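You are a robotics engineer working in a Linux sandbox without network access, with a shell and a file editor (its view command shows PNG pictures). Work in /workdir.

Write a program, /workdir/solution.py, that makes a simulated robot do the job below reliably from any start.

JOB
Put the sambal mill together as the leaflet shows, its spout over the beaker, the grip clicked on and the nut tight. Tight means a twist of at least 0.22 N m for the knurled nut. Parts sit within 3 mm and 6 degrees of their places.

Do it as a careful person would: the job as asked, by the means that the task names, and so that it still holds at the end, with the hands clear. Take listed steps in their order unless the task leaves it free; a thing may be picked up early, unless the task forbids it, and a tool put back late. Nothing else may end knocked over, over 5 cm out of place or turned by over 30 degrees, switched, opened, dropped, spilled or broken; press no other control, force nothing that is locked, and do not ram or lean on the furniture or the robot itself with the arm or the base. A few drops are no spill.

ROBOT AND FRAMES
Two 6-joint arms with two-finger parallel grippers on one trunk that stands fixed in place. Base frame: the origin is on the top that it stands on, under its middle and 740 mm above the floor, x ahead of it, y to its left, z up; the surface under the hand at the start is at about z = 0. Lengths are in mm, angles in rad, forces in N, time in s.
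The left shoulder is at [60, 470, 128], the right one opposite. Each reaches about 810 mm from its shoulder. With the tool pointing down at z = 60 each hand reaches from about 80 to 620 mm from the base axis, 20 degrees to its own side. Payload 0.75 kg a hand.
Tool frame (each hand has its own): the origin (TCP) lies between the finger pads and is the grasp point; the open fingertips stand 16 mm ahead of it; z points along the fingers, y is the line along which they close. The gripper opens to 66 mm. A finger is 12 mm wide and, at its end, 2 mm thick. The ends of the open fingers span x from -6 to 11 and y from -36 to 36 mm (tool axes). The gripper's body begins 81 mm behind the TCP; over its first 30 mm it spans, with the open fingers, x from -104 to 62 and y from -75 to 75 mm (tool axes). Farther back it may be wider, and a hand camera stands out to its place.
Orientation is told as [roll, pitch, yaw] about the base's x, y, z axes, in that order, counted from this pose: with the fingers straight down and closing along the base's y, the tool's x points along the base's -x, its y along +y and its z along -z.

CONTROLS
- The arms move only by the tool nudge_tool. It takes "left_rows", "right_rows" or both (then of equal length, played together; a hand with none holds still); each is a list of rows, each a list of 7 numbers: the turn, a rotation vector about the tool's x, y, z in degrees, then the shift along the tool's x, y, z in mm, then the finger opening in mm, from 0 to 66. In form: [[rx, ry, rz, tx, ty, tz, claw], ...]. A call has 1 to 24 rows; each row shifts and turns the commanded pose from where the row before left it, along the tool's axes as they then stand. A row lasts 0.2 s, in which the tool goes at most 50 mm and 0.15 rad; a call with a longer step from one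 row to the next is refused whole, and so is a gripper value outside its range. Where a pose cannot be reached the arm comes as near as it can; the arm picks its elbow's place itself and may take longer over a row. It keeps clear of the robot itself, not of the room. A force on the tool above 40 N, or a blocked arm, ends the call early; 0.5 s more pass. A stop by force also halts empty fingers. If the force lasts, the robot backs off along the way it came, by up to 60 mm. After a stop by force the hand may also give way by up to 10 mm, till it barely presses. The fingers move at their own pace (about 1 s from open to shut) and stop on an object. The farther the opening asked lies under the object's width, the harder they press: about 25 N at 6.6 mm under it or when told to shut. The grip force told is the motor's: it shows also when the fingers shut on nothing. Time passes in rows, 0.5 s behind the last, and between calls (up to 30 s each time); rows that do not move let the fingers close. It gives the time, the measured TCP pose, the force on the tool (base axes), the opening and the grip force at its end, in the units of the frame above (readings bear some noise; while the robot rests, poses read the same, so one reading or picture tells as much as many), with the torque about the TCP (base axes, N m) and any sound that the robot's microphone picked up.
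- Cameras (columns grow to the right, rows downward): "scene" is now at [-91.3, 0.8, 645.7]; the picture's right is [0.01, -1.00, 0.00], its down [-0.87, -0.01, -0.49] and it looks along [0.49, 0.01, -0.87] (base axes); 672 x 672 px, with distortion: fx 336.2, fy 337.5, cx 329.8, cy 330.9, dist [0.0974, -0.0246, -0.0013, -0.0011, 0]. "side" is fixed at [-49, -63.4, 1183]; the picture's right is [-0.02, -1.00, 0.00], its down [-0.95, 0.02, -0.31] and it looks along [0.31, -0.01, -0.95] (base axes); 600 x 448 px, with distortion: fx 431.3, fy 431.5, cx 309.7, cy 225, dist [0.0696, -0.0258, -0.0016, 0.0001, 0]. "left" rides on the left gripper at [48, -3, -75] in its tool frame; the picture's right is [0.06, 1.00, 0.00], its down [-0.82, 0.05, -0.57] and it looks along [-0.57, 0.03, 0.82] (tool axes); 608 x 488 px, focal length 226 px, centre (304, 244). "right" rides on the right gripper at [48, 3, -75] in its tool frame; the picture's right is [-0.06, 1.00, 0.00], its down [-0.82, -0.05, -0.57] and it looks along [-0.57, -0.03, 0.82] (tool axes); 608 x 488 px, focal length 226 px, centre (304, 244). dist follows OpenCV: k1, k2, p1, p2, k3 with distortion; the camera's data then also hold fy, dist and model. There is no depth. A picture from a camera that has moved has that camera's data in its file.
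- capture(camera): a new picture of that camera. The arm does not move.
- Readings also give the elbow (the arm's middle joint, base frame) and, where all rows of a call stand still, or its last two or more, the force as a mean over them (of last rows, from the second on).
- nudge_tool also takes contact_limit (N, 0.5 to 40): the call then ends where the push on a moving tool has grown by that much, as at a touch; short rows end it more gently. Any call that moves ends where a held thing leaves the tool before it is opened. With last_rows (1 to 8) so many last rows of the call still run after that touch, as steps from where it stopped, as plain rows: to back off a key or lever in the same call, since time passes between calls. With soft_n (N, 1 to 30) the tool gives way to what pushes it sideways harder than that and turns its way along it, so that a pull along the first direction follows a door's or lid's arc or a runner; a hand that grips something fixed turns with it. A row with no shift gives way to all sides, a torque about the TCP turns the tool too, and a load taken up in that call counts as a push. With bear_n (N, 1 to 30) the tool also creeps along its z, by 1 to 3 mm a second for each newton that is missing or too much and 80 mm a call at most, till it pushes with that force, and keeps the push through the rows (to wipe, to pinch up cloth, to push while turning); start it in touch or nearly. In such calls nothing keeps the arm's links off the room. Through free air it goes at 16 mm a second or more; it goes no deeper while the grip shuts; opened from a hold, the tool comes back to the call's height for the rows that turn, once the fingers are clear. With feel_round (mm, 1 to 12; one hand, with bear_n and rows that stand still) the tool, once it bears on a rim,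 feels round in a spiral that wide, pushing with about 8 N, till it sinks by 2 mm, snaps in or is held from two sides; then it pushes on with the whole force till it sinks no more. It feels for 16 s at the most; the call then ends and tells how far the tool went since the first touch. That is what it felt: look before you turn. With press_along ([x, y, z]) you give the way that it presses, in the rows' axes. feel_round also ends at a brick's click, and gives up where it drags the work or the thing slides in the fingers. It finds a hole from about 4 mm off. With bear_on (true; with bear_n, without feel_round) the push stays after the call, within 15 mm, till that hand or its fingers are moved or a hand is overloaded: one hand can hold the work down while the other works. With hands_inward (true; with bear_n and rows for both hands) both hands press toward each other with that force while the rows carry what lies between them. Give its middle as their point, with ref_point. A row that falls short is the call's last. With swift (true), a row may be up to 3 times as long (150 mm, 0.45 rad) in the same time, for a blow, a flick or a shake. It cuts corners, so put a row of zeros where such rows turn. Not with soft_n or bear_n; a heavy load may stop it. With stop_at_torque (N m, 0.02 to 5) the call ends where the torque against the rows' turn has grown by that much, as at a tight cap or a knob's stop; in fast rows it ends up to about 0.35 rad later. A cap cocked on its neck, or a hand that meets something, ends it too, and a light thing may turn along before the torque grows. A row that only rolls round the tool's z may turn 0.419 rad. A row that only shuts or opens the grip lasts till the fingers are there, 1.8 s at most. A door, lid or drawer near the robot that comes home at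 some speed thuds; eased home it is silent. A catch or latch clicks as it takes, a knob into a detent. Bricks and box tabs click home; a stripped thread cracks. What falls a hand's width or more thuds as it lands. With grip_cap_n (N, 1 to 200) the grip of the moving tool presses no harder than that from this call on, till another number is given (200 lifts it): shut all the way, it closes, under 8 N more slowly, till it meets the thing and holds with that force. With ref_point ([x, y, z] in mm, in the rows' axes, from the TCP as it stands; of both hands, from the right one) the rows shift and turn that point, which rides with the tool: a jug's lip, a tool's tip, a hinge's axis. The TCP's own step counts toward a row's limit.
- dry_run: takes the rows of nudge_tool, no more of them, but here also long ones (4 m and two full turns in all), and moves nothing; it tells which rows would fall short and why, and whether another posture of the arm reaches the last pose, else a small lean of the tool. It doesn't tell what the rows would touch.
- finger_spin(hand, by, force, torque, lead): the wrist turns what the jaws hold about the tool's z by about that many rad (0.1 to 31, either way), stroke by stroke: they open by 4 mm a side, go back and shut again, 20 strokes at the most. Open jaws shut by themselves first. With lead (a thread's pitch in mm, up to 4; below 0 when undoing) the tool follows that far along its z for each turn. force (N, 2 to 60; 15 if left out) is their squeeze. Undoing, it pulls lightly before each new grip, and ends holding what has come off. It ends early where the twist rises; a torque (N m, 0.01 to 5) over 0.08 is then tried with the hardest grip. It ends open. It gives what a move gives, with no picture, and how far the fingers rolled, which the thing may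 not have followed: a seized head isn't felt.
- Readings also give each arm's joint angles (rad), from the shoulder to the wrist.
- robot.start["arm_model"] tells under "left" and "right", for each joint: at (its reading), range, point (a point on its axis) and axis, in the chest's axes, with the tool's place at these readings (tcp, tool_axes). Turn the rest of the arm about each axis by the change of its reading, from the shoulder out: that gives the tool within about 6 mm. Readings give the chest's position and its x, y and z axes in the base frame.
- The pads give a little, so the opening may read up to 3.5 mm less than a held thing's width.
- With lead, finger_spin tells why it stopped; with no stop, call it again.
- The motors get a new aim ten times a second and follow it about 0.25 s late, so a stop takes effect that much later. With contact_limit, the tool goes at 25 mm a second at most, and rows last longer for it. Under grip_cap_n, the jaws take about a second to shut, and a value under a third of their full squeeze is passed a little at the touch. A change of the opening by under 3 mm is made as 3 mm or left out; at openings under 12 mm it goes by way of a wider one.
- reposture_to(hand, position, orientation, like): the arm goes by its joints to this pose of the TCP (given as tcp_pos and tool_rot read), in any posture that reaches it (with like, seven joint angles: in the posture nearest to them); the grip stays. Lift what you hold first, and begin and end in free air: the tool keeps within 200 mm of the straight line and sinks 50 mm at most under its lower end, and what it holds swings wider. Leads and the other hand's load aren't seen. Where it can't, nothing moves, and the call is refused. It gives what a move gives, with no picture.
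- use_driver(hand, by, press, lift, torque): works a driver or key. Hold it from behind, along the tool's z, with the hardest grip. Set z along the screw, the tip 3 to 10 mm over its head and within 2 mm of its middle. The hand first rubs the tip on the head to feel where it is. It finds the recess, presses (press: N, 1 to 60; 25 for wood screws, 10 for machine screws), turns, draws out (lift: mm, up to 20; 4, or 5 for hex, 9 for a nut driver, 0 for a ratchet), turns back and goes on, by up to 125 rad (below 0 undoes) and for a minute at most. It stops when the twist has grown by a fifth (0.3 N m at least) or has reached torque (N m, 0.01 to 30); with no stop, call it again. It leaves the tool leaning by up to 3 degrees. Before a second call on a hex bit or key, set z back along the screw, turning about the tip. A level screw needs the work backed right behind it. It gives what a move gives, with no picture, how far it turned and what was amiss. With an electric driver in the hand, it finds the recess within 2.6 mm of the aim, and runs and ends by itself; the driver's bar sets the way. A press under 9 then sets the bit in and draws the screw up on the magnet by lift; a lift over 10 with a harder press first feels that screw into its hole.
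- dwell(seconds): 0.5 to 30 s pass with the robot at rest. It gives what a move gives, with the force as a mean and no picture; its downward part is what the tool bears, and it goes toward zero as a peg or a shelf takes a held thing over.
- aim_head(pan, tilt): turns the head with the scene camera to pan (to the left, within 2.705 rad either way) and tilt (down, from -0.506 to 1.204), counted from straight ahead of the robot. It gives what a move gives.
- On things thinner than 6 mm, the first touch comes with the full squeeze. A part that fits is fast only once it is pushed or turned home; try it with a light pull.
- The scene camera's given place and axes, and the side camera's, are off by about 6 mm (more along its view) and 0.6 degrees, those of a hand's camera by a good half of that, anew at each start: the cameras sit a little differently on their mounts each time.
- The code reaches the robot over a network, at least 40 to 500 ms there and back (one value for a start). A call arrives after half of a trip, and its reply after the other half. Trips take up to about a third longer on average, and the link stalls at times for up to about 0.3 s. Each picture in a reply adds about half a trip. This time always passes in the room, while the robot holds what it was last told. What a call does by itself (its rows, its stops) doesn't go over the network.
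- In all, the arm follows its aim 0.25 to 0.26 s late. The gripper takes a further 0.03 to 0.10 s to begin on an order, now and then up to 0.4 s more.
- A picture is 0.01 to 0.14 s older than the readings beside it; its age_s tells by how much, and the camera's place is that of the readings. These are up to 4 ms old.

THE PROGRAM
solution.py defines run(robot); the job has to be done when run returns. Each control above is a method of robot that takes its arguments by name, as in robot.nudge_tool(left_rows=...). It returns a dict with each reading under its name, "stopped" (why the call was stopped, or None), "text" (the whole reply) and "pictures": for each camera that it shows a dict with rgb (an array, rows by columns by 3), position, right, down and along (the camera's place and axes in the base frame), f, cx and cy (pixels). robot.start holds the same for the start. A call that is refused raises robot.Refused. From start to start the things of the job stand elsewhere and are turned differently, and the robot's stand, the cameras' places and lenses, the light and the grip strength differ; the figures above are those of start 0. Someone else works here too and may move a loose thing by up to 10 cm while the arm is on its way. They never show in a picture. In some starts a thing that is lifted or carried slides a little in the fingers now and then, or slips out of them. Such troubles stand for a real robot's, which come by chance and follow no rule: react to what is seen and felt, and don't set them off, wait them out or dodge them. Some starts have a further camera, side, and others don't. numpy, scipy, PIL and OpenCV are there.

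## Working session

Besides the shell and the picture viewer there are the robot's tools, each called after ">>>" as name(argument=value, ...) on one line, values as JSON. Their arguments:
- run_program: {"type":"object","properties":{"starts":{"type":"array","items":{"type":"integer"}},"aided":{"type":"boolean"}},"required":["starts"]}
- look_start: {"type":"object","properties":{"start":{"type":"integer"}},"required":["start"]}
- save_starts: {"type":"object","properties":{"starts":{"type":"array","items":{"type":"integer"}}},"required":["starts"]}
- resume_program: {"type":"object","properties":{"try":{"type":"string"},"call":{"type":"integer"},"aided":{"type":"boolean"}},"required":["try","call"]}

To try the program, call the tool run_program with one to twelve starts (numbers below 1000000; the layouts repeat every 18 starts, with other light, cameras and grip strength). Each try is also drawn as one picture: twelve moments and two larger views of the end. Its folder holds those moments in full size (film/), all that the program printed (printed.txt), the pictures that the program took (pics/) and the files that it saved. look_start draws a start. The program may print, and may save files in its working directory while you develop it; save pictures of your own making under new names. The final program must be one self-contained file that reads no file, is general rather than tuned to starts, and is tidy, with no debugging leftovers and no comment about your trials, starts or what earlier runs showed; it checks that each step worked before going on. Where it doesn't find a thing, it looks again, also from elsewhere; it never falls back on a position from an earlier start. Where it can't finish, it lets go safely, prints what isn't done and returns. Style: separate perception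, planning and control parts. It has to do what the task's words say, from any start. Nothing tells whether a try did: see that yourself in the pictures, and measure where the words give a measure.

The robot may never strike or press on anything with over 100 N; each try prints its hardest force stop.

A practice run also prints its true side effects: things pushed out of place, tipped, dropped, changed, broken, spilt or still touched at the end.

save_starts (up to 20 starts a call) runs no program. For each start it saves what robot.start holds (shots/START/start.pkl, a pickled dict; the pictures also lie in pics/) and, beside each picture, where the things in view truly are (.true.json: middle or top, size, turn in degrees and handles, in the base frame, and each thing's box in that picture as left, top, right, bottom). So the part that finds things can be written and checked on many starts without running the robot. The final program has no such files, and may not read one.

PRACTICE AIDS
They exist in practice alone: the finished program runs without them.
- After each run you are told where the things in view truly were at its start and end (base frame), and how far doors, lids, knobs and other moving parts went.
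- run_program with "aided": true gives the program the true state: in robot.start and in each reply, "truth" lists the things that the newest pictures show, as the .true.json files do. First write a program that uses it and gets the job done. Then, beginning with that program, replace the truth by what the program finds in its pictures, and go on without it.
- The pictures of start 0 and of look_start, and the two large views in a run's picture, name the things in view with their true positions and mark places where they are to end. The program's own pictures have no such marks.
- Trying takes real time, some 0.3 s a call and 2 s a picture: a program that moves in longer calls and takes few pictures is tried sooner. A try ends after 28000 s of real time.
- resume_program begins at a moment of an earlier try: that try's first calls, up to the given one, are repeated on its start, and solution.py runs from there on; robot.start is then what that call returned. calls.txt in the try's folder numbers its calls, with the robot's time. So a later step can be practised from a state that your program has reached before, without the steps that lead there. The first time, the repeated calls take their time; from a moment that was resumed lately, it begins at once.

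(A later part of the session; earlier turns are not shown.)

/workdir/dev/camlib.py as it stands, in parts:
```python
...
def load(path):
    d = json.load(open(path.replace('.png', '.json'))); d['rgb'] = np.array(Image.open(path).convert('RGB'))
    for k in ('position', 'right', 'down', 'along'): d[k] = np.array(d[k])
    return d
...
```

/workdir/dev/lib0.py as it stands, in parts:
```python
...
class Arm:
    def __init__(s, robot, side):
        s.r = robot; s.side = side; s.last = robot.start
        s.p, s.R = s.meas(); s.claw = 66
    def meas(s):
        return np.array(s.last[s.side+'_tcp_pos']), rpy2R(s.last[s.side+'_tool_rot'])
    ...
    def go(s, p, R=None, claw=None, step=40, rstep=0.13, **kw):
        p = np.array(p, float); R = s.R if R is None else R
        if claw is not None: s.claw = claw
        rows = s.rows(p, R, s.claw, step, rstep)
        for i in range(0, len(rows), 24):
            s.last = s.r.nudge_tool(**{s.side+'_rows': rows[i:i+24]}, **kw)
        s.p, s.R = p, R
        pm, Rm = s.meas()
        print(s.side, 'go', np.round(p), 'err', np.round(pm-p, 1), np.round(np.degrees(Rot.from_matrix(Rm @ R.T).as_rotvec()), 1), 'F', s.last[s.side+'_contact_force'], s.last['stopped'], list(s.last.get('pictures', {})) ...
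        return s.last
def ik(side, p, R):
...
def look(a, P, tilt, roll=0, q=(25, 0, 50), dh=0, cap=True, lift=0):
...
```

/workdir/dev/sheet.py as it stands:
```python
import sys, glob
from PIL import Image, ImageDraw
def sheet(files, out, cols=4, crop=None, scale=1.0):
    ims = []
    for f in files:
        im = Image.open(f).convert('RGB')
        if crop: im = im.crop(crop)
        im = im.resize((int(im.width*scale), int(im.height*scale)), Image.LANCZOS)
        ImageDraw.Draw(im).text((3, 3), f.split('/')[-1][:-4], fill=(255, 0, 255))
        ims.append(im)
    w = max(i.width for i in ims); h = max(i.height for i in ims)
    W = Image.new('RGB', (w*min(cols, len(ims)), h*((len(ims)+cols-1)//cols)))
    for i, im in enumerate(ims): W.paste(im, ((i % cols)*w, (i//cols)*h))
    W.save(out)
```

View /workdir/v/a.png

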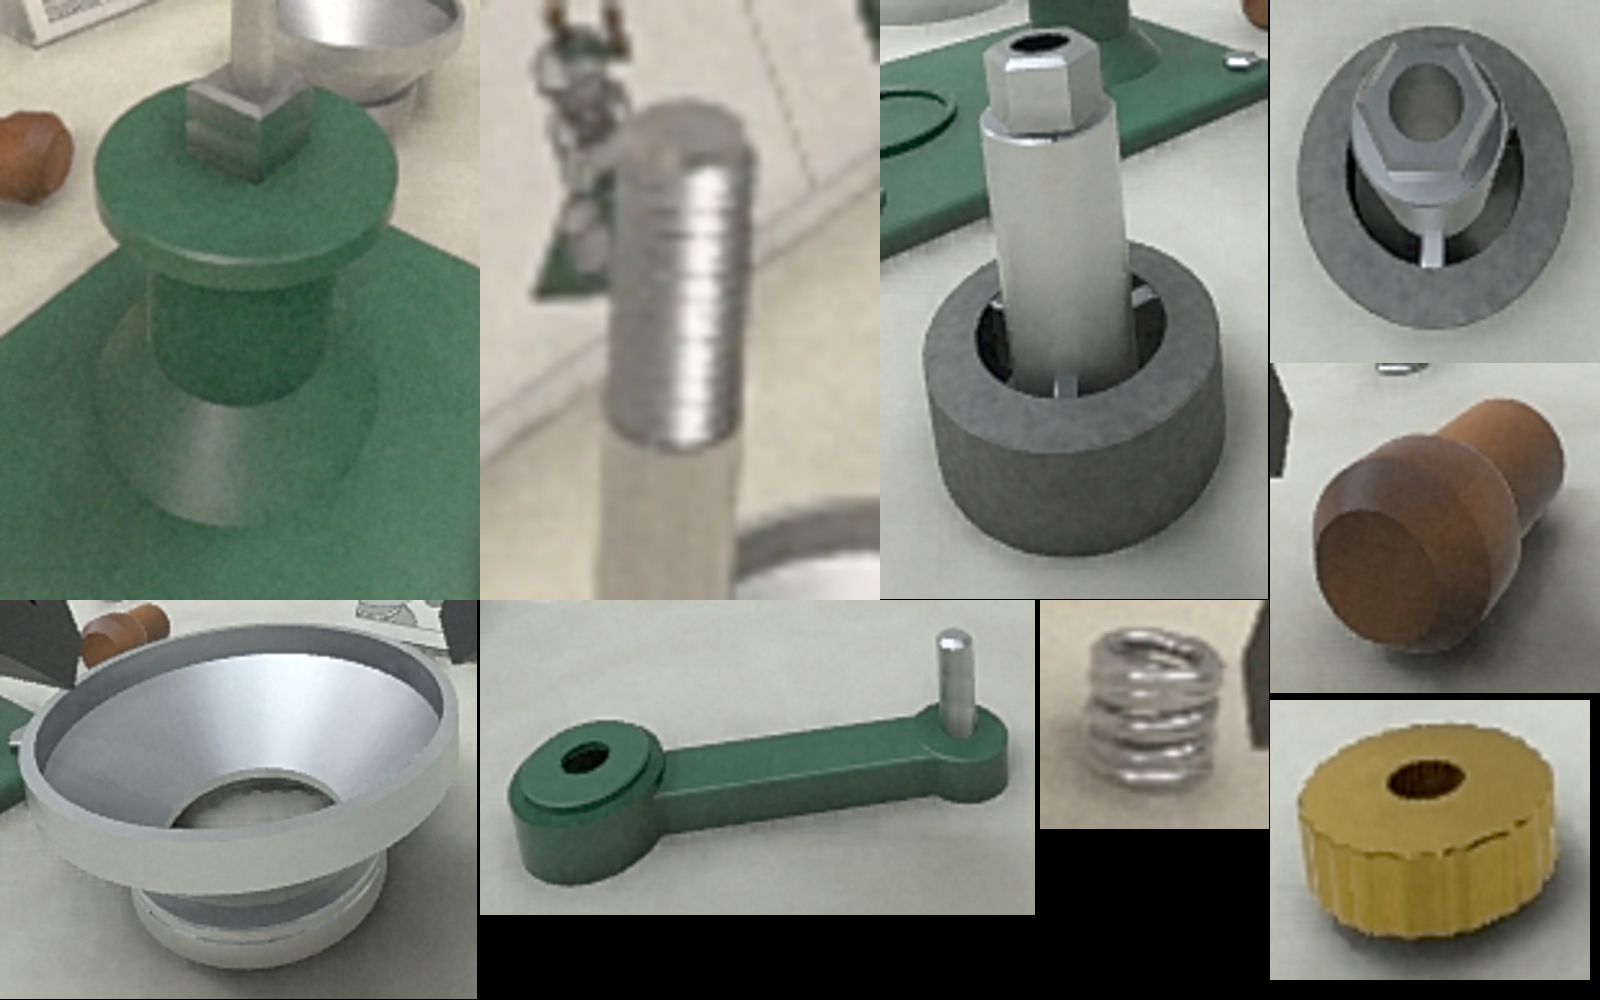

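```bash
mkdir -p /workdir/dev/src; cd /workdir; cat > dev/src/a_head.py <<'EOF'
"""Assembles the sambal mill with two arms, guided by the head camera and the hand cameras.

The file has four parts: geometry (frames and the shapes of the things), perception, planning and control.
Lengths are in mm; angles are in degrees unless a name says otherwise.
"""
import cv2
import numpy as np
from scipy import ndimage
from scipy.spatial.transform import Rotation

UP = np.array([0.0, 0.0, 1.0])


class Trouble(Exception):
    """A step did not work out."""


# ======================================================================================================
# Geometry
# ======================================================================================================

def turn(axis, degrees):
    """Rotation matrix about a named axis or a vector."""
    if isinstance(axis, str):
        axis = np.eye(3)['xyz'.index(axis)]
    return Rotation.from_rotvec(unit(axis) * np.radians(degrees)).as_matrix()


def rotvec(matrix):
    return np.degrees(Rotation.from_matrix(matrix).as_rotvec())


def from_rotvec(degrees):
    return Rotation.from_rotvec(np.radians(degrees)).as_matrix()


def unit(vector):
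    vector = np.asarray(vector, float)
    return vector / (np.linalg.norm(vector, axis=-1, keepdims=True) + 1e-12)


def frame(position=(0, 0, 0), axes=np.eye(3)):
    pose = np.eye(4)
    pose[:3, :3], pose[:3, 3] = axes, position
    return pose


def standing(x, y, z=0.0, yaw=0.0):
    return frame((x, y, z), turn('z', yaw))


def inverse(pose):
    return frame(-pose[:3, :3].T @ pose[:3, 3], pose[:3, :3].T)


def carry(pose, points):
    return np.asarray(points, float) @ pose[:3, :3].T + pose[:3, 3]


def shifted(pose, shift):
    return frame(pose[:3, 3] + shift, pose[:3, :3])


def stepped(pose, step):
    """The pose shifted by step[:3] and turned about its own origin by the rotation vector step[3:]."""
    return frame(pose[:3, 3] + step[:3], from_rotvec(step[3:]) @ pose[:3, :3])


def step_between(start, end):
    return np.concatenate([end[:3, 3] - start[:3, 3], rotvec(end[:3, :3] @ start[:3, :3].T)])


def yaw_of(pose):
    return np.degrees(np.arctan2(pose[1, 0] - pose[0, 1], pose[0, 0] + pose[1, 1]))


def angle_between(a, b):
    return np.degrees(np.arccos(np.clip(unit(a) @ unit(b), -1, 1)))


def wrap(degrees, period=360.0):
    return (degrees + period / 2) % period - period / 2


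def aligning(a, b):
    """The smallest rotation that takes direction a to direction b."""
    axis = np.cross(a, b)
    return turn(axis, angle_between(a, b)) if np.linalg.norm(axis) > 1e-9 else np.eye(3)


def regular(corners, flats, phase=0.0, centre=(0, 0)):
    """Regular polygon by its width across flats; the first flat faces the direction phase."""
    angles = np.radians(phase + (np.arange(corners) + 0.5) * 360 / corners)
    return np.c_[np.cos(angles), np.sin(angles)] * flats / 2 / np.cos(np.pi / corners) + centre


def rectangle(x0, x1, y0, y1):
    return np.array([(x0, y0), (x1, y0), (x1, y1), (x0, y1)], float)


class Outline:
    """A filled polygon with a quick test of whether points lie well inside it."""
    CELL = 0.25

    def __init__(self, corners, margin):
        corners = np.asarray(corners, float)
        self.low = corners.min(0) - 2
        size = np.ceil((corners.max(0) + 2 - self.low) / self.CELL).astype(int)
        grid = np.zeros((size[1], size[0]), np.uint8)
        cv2.fillPoly(grid, [np.round((corners - self.low) / self.CELL * 16).astype(np.int32)], 1, shift=4)
        reach = int(round(abs(margin) / self.CELL))
        self.grid = (cv2.erode if margin > 0 else cv2.dilate)(grid, np.ones((2 * reach + 1,) * 2, np.uint8)) > 0

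    def holds(self, a, b):
        column = np.clip((a - self.low[0]) / self.CELL + 0.5, 0, self.grid.shape[1] - 1).astype(np.intp)
        row = np.clip((b - self.low[1]) / self.CELL + 0.5, 0, self.grid.shape[0] - 1).astype(np.intp)
        return self.grid[row, column]


class Shape:
    """A rigid thing: the edges that show in pictures and the solids that hide them."""
    SKIN = 0.5

    def __init__(self, spacing=1.5):
        self.spacing = spacing
        self.points, self.tangents, self.labels = np.zeros((0, 3)), np.zeros((0, 3)), np.zeros(0, int)
        self.names, self.cones, self.solids = [], [], []
        self.low, self.high = np.full(3, np.inf), np.full(3, -np.inf)

    def _edge(self, points, tangents, name):
        self.points = np.vstack([self.points, points])
        self.tangents = np.vstack([self.tangents, tangents])
        self.labels = np.r_[self.labels, np.full(len(points), len(self.names))]
        self.names.append(name)
        return self

    def _grow(self, low, high):
        self.low, self.high = np.minimum(self.low, low), np.maximum(self.high, high)

    def ring(self, radius, z, centre=(0, 0), arc=(0, 360)):
        count = max(12, int(np.radians(arc[1] - arc[0]) * radius / self.spacing))
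        angles = np.radians(arc[0] + (np.arange(count) + 0.5) / count * (arc[1] - arc[0]))
        cos, sin = np.cos(angles), np.sin(angles)
        points = np.c_[centre[0] + radius * cos, centre[1] + radius * sin, np.full(count, z)]
        return self._edge(points, np.c_[-sin, cos, np.zeros(count)], ('ring', radius, z, tuple(centre)))

    def line(self, start, end):
        start, end = np.array(start, float), np.array(end, float)
        count = max(2, int(np.linalg.norm(end - start) / self.spacing))
        share = (np.arange(count)[:, None] + 0.5) / count
        return self._edge(start + share * (end - start), np.tile(unit(end - start), (count, 1)),
                          ('line', tuple(start), tuple(end)))

    def loop(self, corners, z):
        for a, b in zip(corners, np.roll(corners, -1, 0)):
            self.line((*a, z), (*b, z))
        return self

    def posts(self, corners, z0, z1):
        for corner in corners:
            self.line((*corner, z0), (*corner, z1))
        return self

    def flank(self, r0, z0, r1, z1, centre=(0, 0)):
        """The two outline edges of a cylinder or cone, which move with the viewpoint."""
        self.cones.append((r0, z0, r1, z1, centre, len(self.names)))
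        self.names.append(('flank', r0, z0, r1, z1, tuple(centre)))
        return self

    def lathe(self, profile, centre=(0, 0)):
        profile = np.array(profile, float)
        radius = profile[:, 0].max()
        self._grow((centre[0] - radius, centre[1] - radius, profile[:, 1].min()),
                   (centre[0] + radius, centre[1] + radius, profile[:, 1].max()))
        profile[profile[:, 0] == 0, 0] = -1.5
        outline = Outline(profile, self.SKIN)
        self.solids.append((True, lambda p: outline.holds(np.hypot(p[..., 0] - centre[0], p[..., 1] - centre[1]),
                                                          p[..., 2])))
        return self

    def prism(self, corners, z0, z1, solid=True):
        """Adds an upright prism or, with solid false, cuts it out of what has been added so far."""
        skin = self.SKIN if solid else -self.SKIN
        outline = Outline(corners, skin)
        if solid:
            self._grow((*np.min(corners, 0), z0), (*np.max(corners, 0), z1))
        self.solids.append((solid, lambda p: outline.holds(p[..., 0], p[..., 1])
                            & (p[..., 2] > z0 + skin) & (p[..., 2] < z1 - skin)))
        return self

    def holds(self, points):
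        inside = np.zeros(points.shape[:-1], bool)
        for solid, test in self.solids:
            inside = inside | test(points) if solid else inside & ~test(points)
        return inside

    def hides(self, points, eye):
        """Which points (in the shape's frame) it hides from the eye."""
        hidden = np.zeros(len(points), bool)
        if not self.solids:
            return hidden
        rays = eye - points
        length = np.linalg.norm(rays, axis=1)
        rays = rays / length[:, None] + 1e-9
        a, b = (self.low - points) / rays, (self.high - points) / rays
        enter = np.maximum(np.minimum(a, b).max(1), 0)
        leave = np.minimum(np.maximum(a, b).min(1), length)
        hit = np.flatnonzero(leave > enter)
        if len(hit):
            depth = enter[hit, None] + np.arange(0, (leave - enter)[hit].max() + 1, 1.0)
            depth = np.minimum(depth, leave[hit, None])
            hidden[hit] = self.holds(points[hit, None] + depth[..., None] * rays[hit, None]).any(1)
        return hidden

    def edges(self, eye):
        """Points, tangents and labels of all edges as seen from the eye (in the shape's frame)."""
        points, tangents, labels = [self.points], [self.tangents], [self.labels]
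        for r0, z0, r1, z1, centre, label in self.cones:
            away = eye[:2] - centre
            cosine = (r0 + (r1 - r0) / (z1 - z0) * (eye[2] - z0)) / (np.hypot(*away) + 1e-9)
            if abs(cosine) >= 0.98:
                continue
            count = max(2, int(np.hypot(r1 - r0, z1 - z0) / self.spacing))
            share = (np.arange(count)[:, None] + 0.5) / count
            for side in (-1, 1):
                angle = np.arctan2(away[1], away[0]) + side * np.arccos(cosine)
                out = np.array([np.cos(angle), np.sin(angle)])
                start, end = np.r_[centre + r0 * out, z0], np.r_[centre + r1 * out, z1]
                points.append(start + share * (end - start))
                tangents.append(np.tile(unit(end - start), (count, 1)))
                labels.append(np.full(count, label))
        return np.vstack(points), np.vstack(tangents), np.concatenate(labels)
EOF
cat > dev/src/c_vision.py <<'EOF'


# ======================================================================================================
# Perception: pictures and the fitting of shapes to their edges
# ======================================================================================================

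class View:
    """One picture with its camera."""

    def __init__(self, picture):
        self.rgb = np.asarray(picture['rgb'])[..., :3]
        axes = np.array([picture['right'], picture['down'], picture['along']], float).T
        self.pose = frame(picture['position'], Rotation.from_matrix(axes).as_matrix())
        self.focal = np.array([picture['f'], picture.get('fy', picture['f'])], float)
        self.centre = np.array([picture['cx'], picture['cy']], float) - 0.5
        self.dist = np.array(picture.get('dist', np.zeros(5)), float)
        self.size = np.array(self.rgb.shape[1::-1])
        self.blocked = np.zeros(self.rgb.shape[:2], bool)
        self._slopes = {}

    @property
    def eye(self):
        return self.pose[:3, 3]

    def project(self, points):
        local = (np.asarray(points, float) - self.eye) @ self.pose[:3, :3]
        flat = local[..., :2] / np.maximum(local[..., 2:], 1.0)
        if self.dist.any():
            k1, k2, p1, p2, k3 = self.dist
            x, y = flat[..., 0], flat[..., 1]
            rr = np.minimum(x * x + y * y, 3.0)
            gain = 1 + rr * (k1 + rr * (k2 + rr * k3))
            flat = np.stack([x * gain + 2 * p1 * x * y + p2 * (rr + 2 * x * x),
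                             y * gain + 2 * p2 * x * y + p1 * (rr + 2 * y * y)], -1)
        return flat * self.focal + self.centre

    def rays(self, pixels):
        flat = (np.asarray(pixels, float).reshape(-1, 2) - self.centre) / self.focal
        if self.dist.any():
            flat = cv2.undistortPoints(flat[:, None], np.eye(3), self.dist)[:, 0]
        return unit(np.c_[flat, np.ones(len(flat))] @ self.pose[:3, :3].T)

    def on_level(self, pixels, z):
        rays = self.rays(pixels)
        return self.eye + rays * ((z - self.eye[2]) / np.minimum(rays[:, 2], -1e-3))[:, None]

    def shows(self, pixels, border=3):
        inside = ((pixels > border) & (pixels < self.size - 1 - border)).all(-1)
        at = np.clip(np.round(pixels), 0, self.size - 1).astype(np.intp)
        return inside & ~self.blocked[at[..., 1], at[..., 0]]

    def slopes(self, blur):
        """Structure tensor (xx, xy, yy) of the picture's colour slopes, in units of the grain's slope."""
        if blur not in self._slopes:
            tone = cv2.GaussianBlur(np.sqrt(self.rgb.astype(np.float32) + 6), (0, 0), blur)
            grey = tone.mean(2, keepdims=True)
            tone = np.concatenate([grey, 1.2 * (tone - grey)], 2)
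            gx, gy = (cv2.Scharr(tone, cv2.CV_32F, dx, 1 - dx, scale=1 / 32) for dx in (1, 0))
            tensor = np.dstack([(gx * gx).sum(2), (gx * gy).sum(2), (gy * gy).sum(2)])
            grain = max(float(np.median(tensor[..., 0] + tensor[..., 2])) / 2, (0.012 / blur) ** 2)
            self._slopes[blur] = tensor / grain
        return self._slopes[blur]

    def contrast(self, pixels, normals, blur):
        """How sharply the picture changes across the given normals (pixels: rows by columns by 2)."""
        where = pixels.astype(np.float32)
        tensor = cv2.remap(self.slopes(blur), where[..., 0], where[..., 1], cv2.INTER_LINEAR)
        nx, ny = normals[..., 0], normals[..., 1]
        across = tensor[..., 0] * nx * nx + 2 * tensor[..., 1] * nx * ny + tensor[..., 2] * ny * ny
        along = tensor[..., 0] + tensor[..., 2] - across
        return np.sqrt(np.maximum(across - 2.0 * along, 0))


def edge_worth(contrast):
    """From 0 for grain to 1 for a plain edge."""
    return contrast ** 2 / (contrast ** 2 + 6.0 ** 2)


class Trace:
    """The edges of a shape that one view can see, in the shape's frame."""

    def __init__(self, view, shape, pose, others=()):
        eye = carry(inverse(pose), view.eye)
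        points, tangents, labels = shape.edges(eye)
        world = carry(pose, points)
        keep = view.shows(view.project(world)) & ((world - view.eye) @ view.pose[:3, 2] > 20)
        keep[keep] = ~shape.hides(points[keep], eye)
        for other, other_pose in others:
            back = inverse(other_pose)
            keep[keep] = ~other.hides(carry(back, world[keep]), carry(back, view.eye))
        self.view, self.points, self.tangents, self.labels = view, points[keep], tangents[keep], labels[keep]
        self.lengths = np.minimum(self.place(pose)[3] * shape.spacing, 4.0)

    def place(self, pose):
        """World points, their pixels, the edges' normals in the picture and pixels per mm along the edges."""
        world = carry(pose, self.points)
        pixels = self.view.project(world)
        along = (self.view.project(world + 0.1 * self.tangents @ pose[:3, :3].T) - pixels) * 10
        return world, pixels, unit(along)[:, ::-1] * (1, -1), np.linalg.norm(along, axis=1)

    def score(self, pose, blur=0.8):
        """The share of the edges' length that the picture bears out."""
        if not len(self.points):
            return 0.0
        _, pixels, normals, _ = self.place(pose)
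        worth = edge_worth(self.view.contrast(pixels[None], normals[None], blur)[0])
        return float(worth @ self.lengths / self.lengths.sum())

    def match(self, pose, spread):
        """For each point the offset to the likeliest edge across it, its weight and its change per pose step."""
        world, pixels, normals, _ = self.place(pose)
        offsets = np.arange(-2.5 * spread - 1, 2.5 * spread + 1.01, 0.5)
        contrast = self.view.contrast(pixels[:, None] + offsets[:, None] * normals[:, None], normals[:, None],
                                      0.8 if spread < 3 else 1.4)
        before, here, after = contrast[:, :-2], contrast[:, 1:-1], contrast[:, 2:]
        peak = (here >= before) & (here > after)
        where = offsets[1:-1] + 0.25 * (after - before) / np.maximum(2 * here - before - after, 1e-6) * peak
        merit = peak * edge_worth(here) * np.exp(-0.5 * (where / spread) ** 2)
        best = np.argmax(merit * (1 + 0.15 * np.log1p(here)), 1)
        rows = np.arange(len(best))
        pull = np.stack([((self.view.project(world + 0.1 * axis) - pixels) * normals).sum(1) * 10
                         for axis in np.eye(3)], 1)
        change = np.c_[pull, np.radians(np.cross(world - pose[:3, 3], pull))]
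        return where[rows, best], merit[rows, best] * self.lengths, change


class Fit:
    """A fitted pose, the share of its edges that were found, their length in pixels and the pose's covariance."""

    def __init__(self, pose, score, length, covariance):
        self.pose, self.score, self.length, self.covariance = pose, score, length, covariance


def fit_shape(view, shape, pose, doubt, others=(), spreads=(4, 3, 2, 2, 1.3, 1.3, 0.9, 0.9), prior=None):
    """Moves the pose till the shape's edges lie on the picture's.

    doubt holds the six standard deviations (or the covariance) of the prior pose, by default the given one.
    """
    prior = pose if prior is None else prior
    doubt = np.asarray(doubt, float)
    belief = np.diag(1 / doubt ** 2) if doubt.ndim == 1 else np.linalg.inv(doubt)
    known = belief
    for count, spread in enumerate(spreads):
        if count % 3 == 0:
            trace = Trace(view, shape, pose, others)
            if len(trace.points) < 8:
                return Fit(pose, 0.0, 0.0, np.linalg.inv(belief))
        offsets, weights, change = trace.match(pose, spread)
        weights = weights * 0.4 / max(spread, 1.0)
        known = belief + change.T @ (change * weights[:, None])
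        pull = change.T @ (weights * offsets) + belief @ step_between(pose, prior)
        pose = stepped(pose, np.linalg.solve(known, pull))
    return Fit(pose, trace.score(pose), float(trace.lengths.sum()), np.linalg.inv(known))
EOF
cat > dev/tools.py <<'EOF'
import json, glob, pickle, sys, os, time
import numpy as np, cv2
from PIL import Image, ImageDraw
np.set_printoptions(suppress=True, precision=2, linewidth=170)
for _f in sorted(glob.glob('/workdir/dev/src/*.py')):
    exec(compile(open(_f).read(), _f, 'exec'))
def loadv(path):
    d = json.load(open(path.replace('.png', '.json'))); d['rgb'] = np.array(Image.open(path).convert('RGB'))
    return View(d)
def overlay(view, items, scale=3, box=None, pad=12, others=(), gamma=0.7, size=None, text=None):
    pix = []
    for k, (shape, pose) in enumerate(items):
        t = Trace(view, shape, pose, [o for j, o in enumerate(items) if j != k] + list(others))
        pix.append(t.place(pose)[1])
    if box is None:
        allp = np.vstack(pix)
        if len(allp) == 0: allp = np.array([[0, 0], view.size])
        lo = np.maximum(allp.min(0)-pad, 0).astype(int); hi = np.minimum(allp.max(0)+pad, view.size).astype(int)
        box = (*lo, *hi)
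    if size: scale = size/max(box[2]-box[0], box[3]-box[1])
    im = Image.fromarray((255*(view.rgb/255.)**gamma).astype(np.uint8)).crop(box)
    im = im.resize((int(im.width*scale), int(im.height*scale)), Image.BICUBIC)
    d = ImageDraw.Draw(im)
    for k, P in enumerate(pix):
        for u, v in (P+0.5-box[:2])*scale:
            d.rectangle((u-0.5, v-0.5, u+0.5, v+0.5), fill=[(255, 0, 0), (0, 80, 255), (255, 0, 255), (255, 255, 0)][k % 4])
    if text: d.text((2, 2), text, fill=(255, 0, 255))
    return im
def tile(ims, out, cols=4):
    w = max(i.width for i in ims); h = max(i.height for i in ims)
    W = Image.new('RGB', (w*min(cols, len(ims)), h*((len(ims)+cols-1)//cols)))
    for i, im in enumerate(ims): W.paste(im, ((i % cols)*w, (i//cols)*h))
    W.save(out)
def search(view, shape, pose, doubt, n=150, keep=6, others=(), seed=0):
    rng = np.random.default_rng(seed); tr = Trace(view, shape, pose, others)
    c = [stepped(pose, rng.normal(size=6)*doubt*0.8) for _ in range(n*10)]
    s = [tr.score(p, 1.4) for p in c]
    fits = [fit_shape(view, shape, c[i], doubt, others, prior=pose) for i in np.argsort(s)[::-1][:keep]]
    return max(fits, key=lambda f: f.score)
def report(shape, obs, spread=1.3):
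    """joint LSQ of per-edge offsets (fixed poses)"""
    acc = {}
    for view, pose, others in obs:
        t = Trace(view, shape, pose, others); off, w, ch = t.match(pose, spread); pull = ch[:, :3] @ pose[:3, :3]
        for l in np.unique(t.labels):
            m = t.labels == l; nm = shape.names[l]
            if nm[0] == 'line':
                tg = t.tangents[m][0]; a = unit(np.cross(tg, UP)) if abs(tg[2]) < .9 else np.array([1., 0, 0]); b = UP if abs(tg[2]) < .9 else np.array([0, 1., 0])
                J = np.c_[pull[m] @ a, pull[m] @ b]
            else:
                rad = t.points[m].copy(); rad[:, :2] -= nm[-1]; rad[:, 2] = 0
                J = np.c_[(pull[m]*unit(rad)).sum(1), pull[m][:, 2]]
            acc.setdefault(l, []).append((J, off[m], w[m], t.lengths[m]))
    for l, v in sorted(acc.items()):
        J, o, w, L = (np.concatenate([x[i] for x in v]) for i in range(4))
        d = np.linalg.solve(J.T @ (J*w[:, None]) + np.eye(2)*2, J.T @ (w*o))
        if L.sum() > 25: print(str([np.round(x, 1).tolist() if not isinstance(x, str) else x for x in shape.names[l]]).replace(' ', ''), 'd', d, 'q %.2f L %d' % (w.sum()/L.sum(), L.sum()))
EOF
python3 -c "
import sys; sys.path.insert(0,'dev')
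from tools import *
P='runs/005_start0/pics/'
S=loadv('shots/0/pics/000_right.png')
print(S.on_level([(410,35),(527,17),(395,179),(505,165)],8))
print(S.on_level([(422,47),(513,32),(406,169),(462,65),(441,66),(484,64)],10))
v=loadv(P+'016_left.png')
print(v.on_level([(307,2),(216,197),(313,45),(236,196),(260,147),(336,147),(298,107),(298,190)],9))
v=loadv(P+'021_left.png')
print(v.on_level([(301,147),(329,139),(339,169),(308,177),(276,154),(365,154)],22))
v=loadv(P+'036_left.png')
print(v.on_level([(269,155),(286,137),(303,156),(286,173)],3)); print(v.on_level([(209,146),(215,146),(352,146),(357,146),(312,218),(334,240),(337,203),(355,224)],28))
"

```

```text
[[214.76 -39.2    8.  ]
 [206.43  95.62   8.  ]
 [396.13 -26.24   8.  ]
 [381.59 146.37   8.  ]]
[[227.2  -22.55  10.  ]
 [219.27  83.95  10.  ]
 [379.55 -12.02  10.  ]
 [248.09  33.25  10.  ]
 [247.64   6.53  10.  ]
 [248.6   61.09  10.  ]]
[[217.3   93.37   9.  ]
 [215.1  -38.59   9.  ]
 [229.64  80.64   9.  ]
 [228.4  -29.16   9.  ]
 [228.31  14.56   9.  ]
 [274.11  43.57   9.  ]
 [238.39  49.91   9.  ]
 [267.94   1.84   9.  ]]
[[123.11 190.27  22.  ]
 [136.63 201.09  22.  ]
 [150.73 187.83  22.  ]
 [134.63 175.1   22.  ]
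 [110.56 180.34  22.  ]
 [161.   202.39  22.  ]]
[[344.49 208.38   3.  ]
 [340.59 227.98   3.  ]
 [359.93 231.95   3.  ]
 [364.11 212.12   3.  ]]
[[315.03 181.39  28.  ]
 [317.26 185.01  28.  ]
 [368.19 267.72  28.  ]
 [370.05 270.74  28.  ]
 [401.97 214.95  28.  ]
 [431.05 220.67  28.  ]
 [401.01 239.03  28.  ]
 [426.19 243.43  28.  ]]
```

```bash
cd /workdir; python3 - <<'EOF'
s=open('dev/lib0.py').read()
s=s.replace("""        pm, Rm = s.meas()
        print(s.side, 'go'""","""        pm, Rm = s.meas()
        if s.last['stopped']: s.p, s.R = pm, Rm; print('STOP', s.last['stopped'])
        if s.verbose: print(s.side, 'go'""").replace("s.claw = 66\n","s.claw = 66; s.verbose = False\n")
s+='''
class Rec:
    """records every reply (without pixels) in log.pkl"""
    def __init__(s, robot):
        s._r = robot; s.start = robot.start; s.Refused = robot.Refused; s.log = [('start', {}, s._strip(robot.start))]
    def _strip(s, r):
        r = dict(r); r['pictures'] = {k: {a: b for a, b in v.items() if a != 'rgb'} for k, v in r.get('pictures', {}).items()}; return r
    def __getattr__(s, n):
        f = getattr(s._r, n)
        def g(**kw):
            r = f(**kw); s.log.append((n, kw, s._strip(r))); return r
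        return g
    def save(s): pickle.dump(s.log, open('log.pkl', 'wb'))
'''
open('dev/lib0.py','w').write(s)
EOF
cat dev/lib0.py > solution.py; cat >> solution.py <<'EOF'
def run(robot):
    robot = Rec(robot)
    a = Arm(robot, 'right'); b = Arm(robot, 'left')
    B = np.array([333, 29, 0.])
    a.go([250, -330, 250], pose(20, 0, 0))
    for arm in (b, a):
        sg = 1 if arm is b else -1
        arm.go([230, 200*sg, 290], pose(-55*sg, 10, 0))
        for tilt, roll, z, d, dh in ((10, 0, 100, 190, 0), (30, 0, 120, 170, 0), (30, 0, 120, 170, 25), (30, 0, 120, 170, -25), (55, 0, 130, 150, 0), (55, 70, 130, 150, 0), (55, 160, 130, 150, 0), (35, 160, 130, 160, 0), (35, 0, 130, 160, 0)):
            look(arm, B + [-20, 0, z], tilt, roll*sg, q=(0, 0, d), dh=dh*sg)
        look(arm, B + [-60, 0, 20], 35, 0, q=(20, 0, 130), dh=0)
        look(arm, B + [0, 0, 50], 55, 0, q=(20, 0, 110), dh=0)
        look(arm, B + [0, 0, 130], 55, 0, q=(0, 0, 170), dh=0, cap=False)
        arm.go([230, 250*sg, 290], pose(-55*sg, 10, 0))
        arm.go([300, 330*sg, 120], pose(-30*sg, 0, 0))
        for w in (66, 50, 30, 15, 0):
            arm.go(arm.p, claw=w); robot.dwell(seconds=1); robot.capture(camera=arm.side)
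        arm.go([250, 330*sg, 250], claw=66)
    # the left gripper seen by the right hand
    for yaw in (0, -90, -180):
        b.go([180, 60, 260], pose(yaw, 0, 0))
        look(a, [180, 60, 350], 55, 0, q=(-40, 0, 210))
    b.go([250, 330, 250], pose(-30, 0, 0))
    a.go([300, -100, 250], pose(57, 35, 0))
    a.verbose = True
    for d in ([1, 0, 0],)*6 + ([-1, 0, 0],)*10 + ([0, 0, 2],)*4 + ([0, 0, -2],)*7:
        a.go(a.p + d)
    robot.save()
EOF
```

```text
(no output)
```

>>> run_program(starts=[0], aided=true)

```text
start 0: the program ran to its end; ended at 144 s after 121 calls; force stops 0; side effects: none; picture: runs/006_start0/film.png
truly, at the start (base frame, mm): steel beaker middle [452.0, 362.0, 23.0], turned 81.0 degrees; spouted catch pan middle [360.0, 222.0, 14.0], turned 98.0 degrees; grooved bed stone middle [136.0, 192.0, 11.0], turned 44.0 degrees; brass spacer middle [237.0, 312.0, 5.0], turned 137.0 degrees; runner stone middle [242.0, -116.0, 40.0], turned -6.0 degrees; mill hopper middle [394.0, -116.0, 23.0], turned 91.0 degrees; crank arm middle [367.0, -318.0, 18.0], turned -66.0 degrees; pressure spring middle [522.0, 126.0, 9.0], turned -74.0 degrees; knurled nut middle [182.0, -227.0, 8.0], turned -113.0 degrees; wooden crank grip middle [456.0, 21.0, 14.0], turned 23.0 degrees; leaflet middle [625.0, -262.0, 133.0], turned -91.0 degrees
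truly, at the end (base frame, mm): steel beaker middle [452.0, 362.0, 23.0], turned 81.0 degrees; spouted catch pan middle [360.0, 222.0, 14.0], turned 98.0 degrees; grooved bed stone middle [136.0, 192.0, 11.0], turned 44.0 degrees; brass spacer middle [237.0, 312.0, 5.0], turned 137.0 degrees; runner stone middle [242.0, -116.0, 40.0], turned -6.0 degrees; mill hopper middle [394.0, -116.0, 23.0], turned 91.0 degrees; crank arm middle [367.0, -318.0, 18.0], turned -66.0 degrees; pressure spring middle [522.0, 126.0, 9.0], turned -74.0 degrees; knurled nut middle [182.0, -227.0, 8.0], turned -113.0 degrees; wooden crank grip middle [456.0, 21.0, 14.0], turned 23.0 degrees; leaflet middle [625.0, -262.0, 133.0], turned -91.0 degrees; tomato middle [586.0, 335.0, 25.0], turned -10.0 degrees; tomato middle [591.0, 450.0, 24.0], turned -90.0 degrees; enamel plate middle [611.0, 390.0, 8.0], turned -90.0 degrees; tomato middle [636.0, 390.0, 25.0], turned -50.0 degrees
ight go [ 303. -100.  250.] err [-4.3 -2.2 -1.8] [-0.3 -0.   0.1] F [-4.9, -5.2, -2.3] None [] 122.9
right go [ 304. -100.  250.] err [-4.3 -2.2 -1.4] [-0.2 -0.1  0. ] F [-5.6, -5.6, -3.0] None [] 123.8
right go [ 305. -100.  250.] err [-4.4 -2.5 -2. ] [-0.2 -0.1  0.1] F [-5.7, -6.3, -3.4] None [] 124.7
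right go [ 306. -100.  250.] err [-4.  -2.3 -1.9] [-0.2 -0.1  0.1] F [-5.6, -5.6, -3.3] None [] 125.6
right go [ 305. -100.  250.] err [-2.9 -2.3 -1.7] [-0.2 -0.1  0. ] F [-4.4, -5.3, -2.8] None [] 126.4
right go [ 304. -100.  250.] err [-1.8 -2.2 -1.6] [-0.2 -0.1  0. ] F [-1.4, -3.2, -0.8] None [] 127.3
right go [ 303. -100.  250.] err [-0.6 -2.2 -1.5] [-0.2 -0.1  0. ] F [-0.8, -0.6, -0.1] None [] 128.2
right go [ 302. -100.  250.] err [ 0.4 -2.3 -1.4] [-0.3 -0.2  0.1] F [0.7, -0.4, 1.0] None [] 129.1
right go [ 301. -100.  250.] err [ 1.5 -2.4 -1.4] [-0.3 -0.2 -0. ] F [1.4, 0.6, 0.8] None [] 129.9
right go [ 300. -100.  250.] err [ 2.4 -2.3 -1.4] [-0.3 -0.2 -0.1] F [3.1, 2.3, 1.4] None [] 130.8
right go [ 299. -100.  250.] err [ 2.6 -1.9 -1.3] [-0.3 -0.2 -0.1] F [4.3, 4.2, 3.1] None [] 131.7
right go [ 298. -100.  250.] err [ 2.6 -1.1 -1.4] [-0.2 -0.1 -0. ] F [3.7, 2.6, 0.8] None [] 132.6
right go [ 297. -100.  250.] err [ 2.8 -0.9 -1.6] [-0.2 -0.1 -0. ] F [4.6, 4.4, 1.8] None [] 133.4
right go [ 296. -100.  250.] err [ 3.  -0.5 -1.7] [-0.2 -0.1 -0. ] F [4.5, 4.5, 1.7] None [] 134.3
right go [ 296. -100.  252.] err [ 2.8 -0.7 -3.8] [-0.3 -0.1 -0.1] F [4.2, 4.7, 1.5] None [] 135.2
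right go [ 296. -100.  254.] err [ 2.2 -1.7 -6.5] [-0.7  0.1 -0.1] F [2.1, 0.5, -3.7] None [] 136.0
right go [ 296. -100.  256.] err [ 1.7 -2.2 -8.7] [-0.9  0.3 -0. ] F [0.4, 0.3, -5.4] None [] 136.9
right go [ 296. -100.  258.] err [ 1.8 -2.3 -8.4] [-0.9  0.3 -0. ] F [1.2, 0.0, -3.2] None [] 137.8
right go [ 296. -100.  256.] err [ 2.1 -1.8 -5.6] [-0.7  0.2 -0. ] F [3.1, 2.7, -0.5] None [] 138.7
right go [ 296. -100.  254.] err [ 2.4 -1.1 -3. ] [-0.5  0.  -0. ] F [4.6, 6.4, 2.0] None [] 139.5
right go [ 296. -100.  252.] err [ 2.4 -0.9 -1.7] [-0.3 -0.1 -0. ] F [5.4, 5.7, 2.1] None [] 140.4
right go [ 296. -100.  250.] err [ 2.2 -1.2 -2.2] [-0.4 -0.  -0. ] F [5.7, 6.1, 2.5] None [] 141.2
right go [ 296. -100.  248.] err [ 2.1 -0.9 -1.2] [-0.3 -0.1 -0. ] F [5.6, 5.0, 3.9] None [] 142.1
right go [ 296. -100.  246.] err [ 2.3 -1.  -0.6] [-0.2 -0.1 -0. ] F [5.4, 4.0, 2.8] None [] 142.9
right go [ 296. -100.  244.] err [ 2.5 -0.7  0.4] [-0.  -0.3 -0. ] F [2.7, 3.1, 2.6] None [] 143.8
```

```bash
cd /workdir; grep -v "go \[" runs/006_start0/printed.txt | cut -c1-200; python3 -c "
import sys,glob; sys.path.insert(0,'dev')
from sheet import sheet
f=sorted(glob.glob('runs/006_start0/pics/*.png'))[4:]
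print([x.split('/')[-1][:-4] for x in f])
sheet(f[-3:],'v/a.png',3,(104,0,504,400),1.3)
"
```

```text
unreachable [313.  29. 100.] 10 0 None
['005_left', '007_left', '009_left', '012_left', '014_left', '016_left', '019_left', '022_left', '025_left', '027_left', '029_left', '036_left', '040_left', '043_left', '047_left', '051_left', '056_right', '058_right', '060_right', '063_right', '065_right', '068_right', '070_right', '073_right', '075_right', '077_right', '084_right', '088_right', '091_right', '095_right', '098_right', '103_right', '107_right', '110_right']
```

View /workdir/v/a.png

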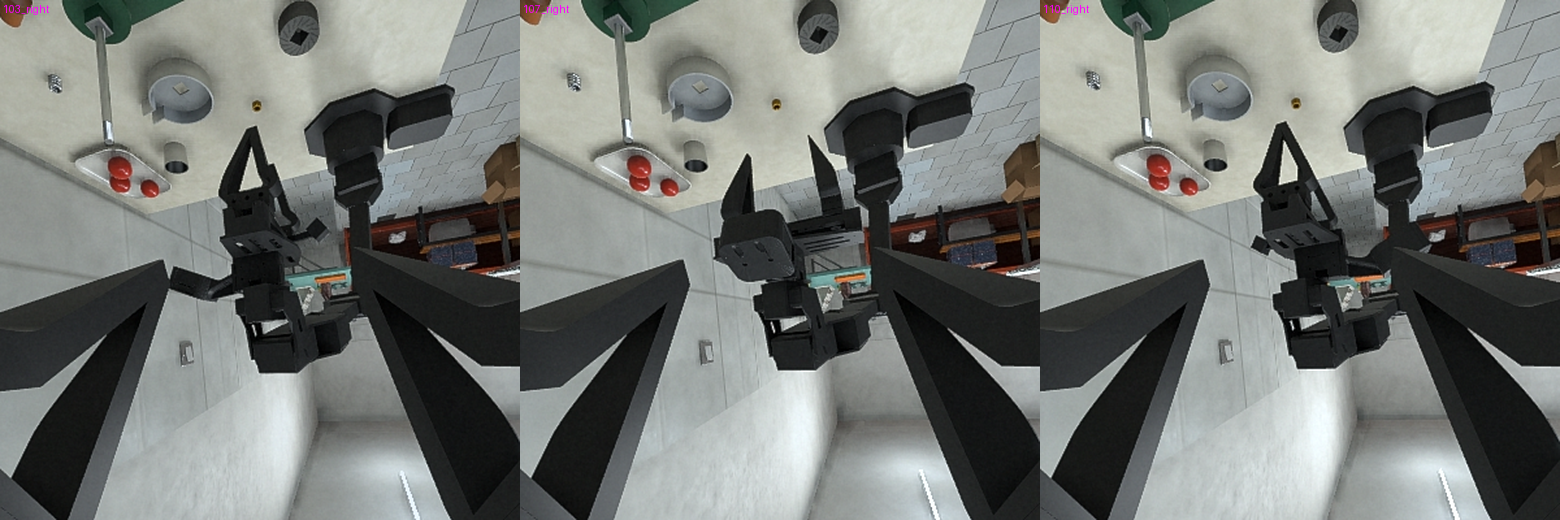

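```bash
cd /workdir; cat > dev/m1.py <<'EOF'
import sys; sys.path.insert(0,'/workdir/dev')
from tools import *
def base_shape(X0=-120,X1=60,Y=65,H=8,bx0=-107,bx1=47,by=54,RX=-85,RO=32,RI=29,RH=11,FR=32,F0=72,F1=78,PR=20,CR=32,CZ=25,BW=18,BZ=95,SR=4.5,TOP=222,TH=200):
    s=Shape(2.0)
    pl=rectangle(X0,X1,-Y,Y); s.prism(pl,0,H).loop(pl,H).loop(pl,0)
    for x in (bx0,bx1):
        for y in (-by,by): s.ring(6,H+3,(x,y))
    s.ring(RO,RH,(RX,0)).ring(RI,RH,(RX,0))
    s.lathe([(0,0),(CR,0),(CR,H),(PR,CZ),(PR,F0),(FR,F0),(FR,F1),(SR,F1),(SR,TOP),(0,TOP)])
    s.ring(FR,F0).ring(FR,F1).ring(PR,CZ).ring(CR,H).flank(PR,CZ,PR,F0).flank(SR,BZ,SR,TH).flank(SR,TH,SR,TOP).ring(SR,TOP).ring(SR,TH)
    sq=regular(4,BW); s.prism(sq,F1,BZ).loop(sq,F1).loop(sq,BZ).posts(sq,F1,BZ)
    return s
def fingermask(v):
    g=cv2.GaussianBlur(v.rgb.max(2),(0,0),1.0); m=(g<75)&(np.ptp(cv2.GaussianBlur(v.rgb,(0,0),2.0).astype(int),axis=2)<14); m[:175]=0
    v.blocked=cv2.dilate(cv2.morphologyEx(m.astype(np.uint8),cv2.MORPH_OPEN,np.ones((3,3))),np.ones((7,7)))>0
    return v
if __name__=='__main__':
    P='runs/006_start0/pics/'
    names=['005_left','007_left','014_left','019_left','027_left','029_left','056_right','058_right','065_right','070_right','075_right','077_right']
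    s=base_shape(); ims=[]
    for n in names:
        v=fingermask(loadv(P+n+'.png')); t=time.time()
        f=search(v,s,standing(333,29,0,0),np.array([8,8,6,2,2,3.]),n=80)
        print(n,round(f.score,2),f.pose[:3,3],rotvec(f.pose[:3,:3]),round(time.time()-t,1))
        ims.append(overlay(v,[(s,f.pose)],size=400,text=n))
    tile(ims,'v/a.png')
EOF
python3 dev/m1.py
```

```text
005_left 0.45 [338.06  28.02   5.91] [-0.28  1.2  -0.45] 0.8
007_left 0.43 [337.22  28.17   8.42] [-3.23 -0.82  0.04] 0.6
014_left 0.39 [346.6   25.03  -1.77] [-2.35 -2.03 -1.08] 0.5
019_left 0.5 [331.01  30.65   7.37] [-3.75 -2.18  0.33] 0.6
027_left 0.41 [336.62  29.84   3.65] [-3.32 -2.34  0.13] 0.6
029_left 0.35 [342.2   26.21   1.26] [-1.16 -0.28 -0.14] 0.6
056_right 0.53 [342.09  37.55  11.45] [ 3.09 -3.41  1.85] 0.7
058_right 0.57 [335.35  37.94  14.56] [ 1.46 -3.35  2.19] 0.8
065_right 0.56 [343.02  36.14   4.47] [ 0.9  -4.71  1.18] 0.7
070_right 0.53 [340.04  35.73  22.06] [ 2.12 -4.2   3.17] 0.8
075_right 0.47 [332.7   37.61  11.63] [-2.07 -0.12  3.44] 0.7
077_right 0.48 [335.13  32.69   9.53] [ 3.43 -4.62  1.68] 0.6
```

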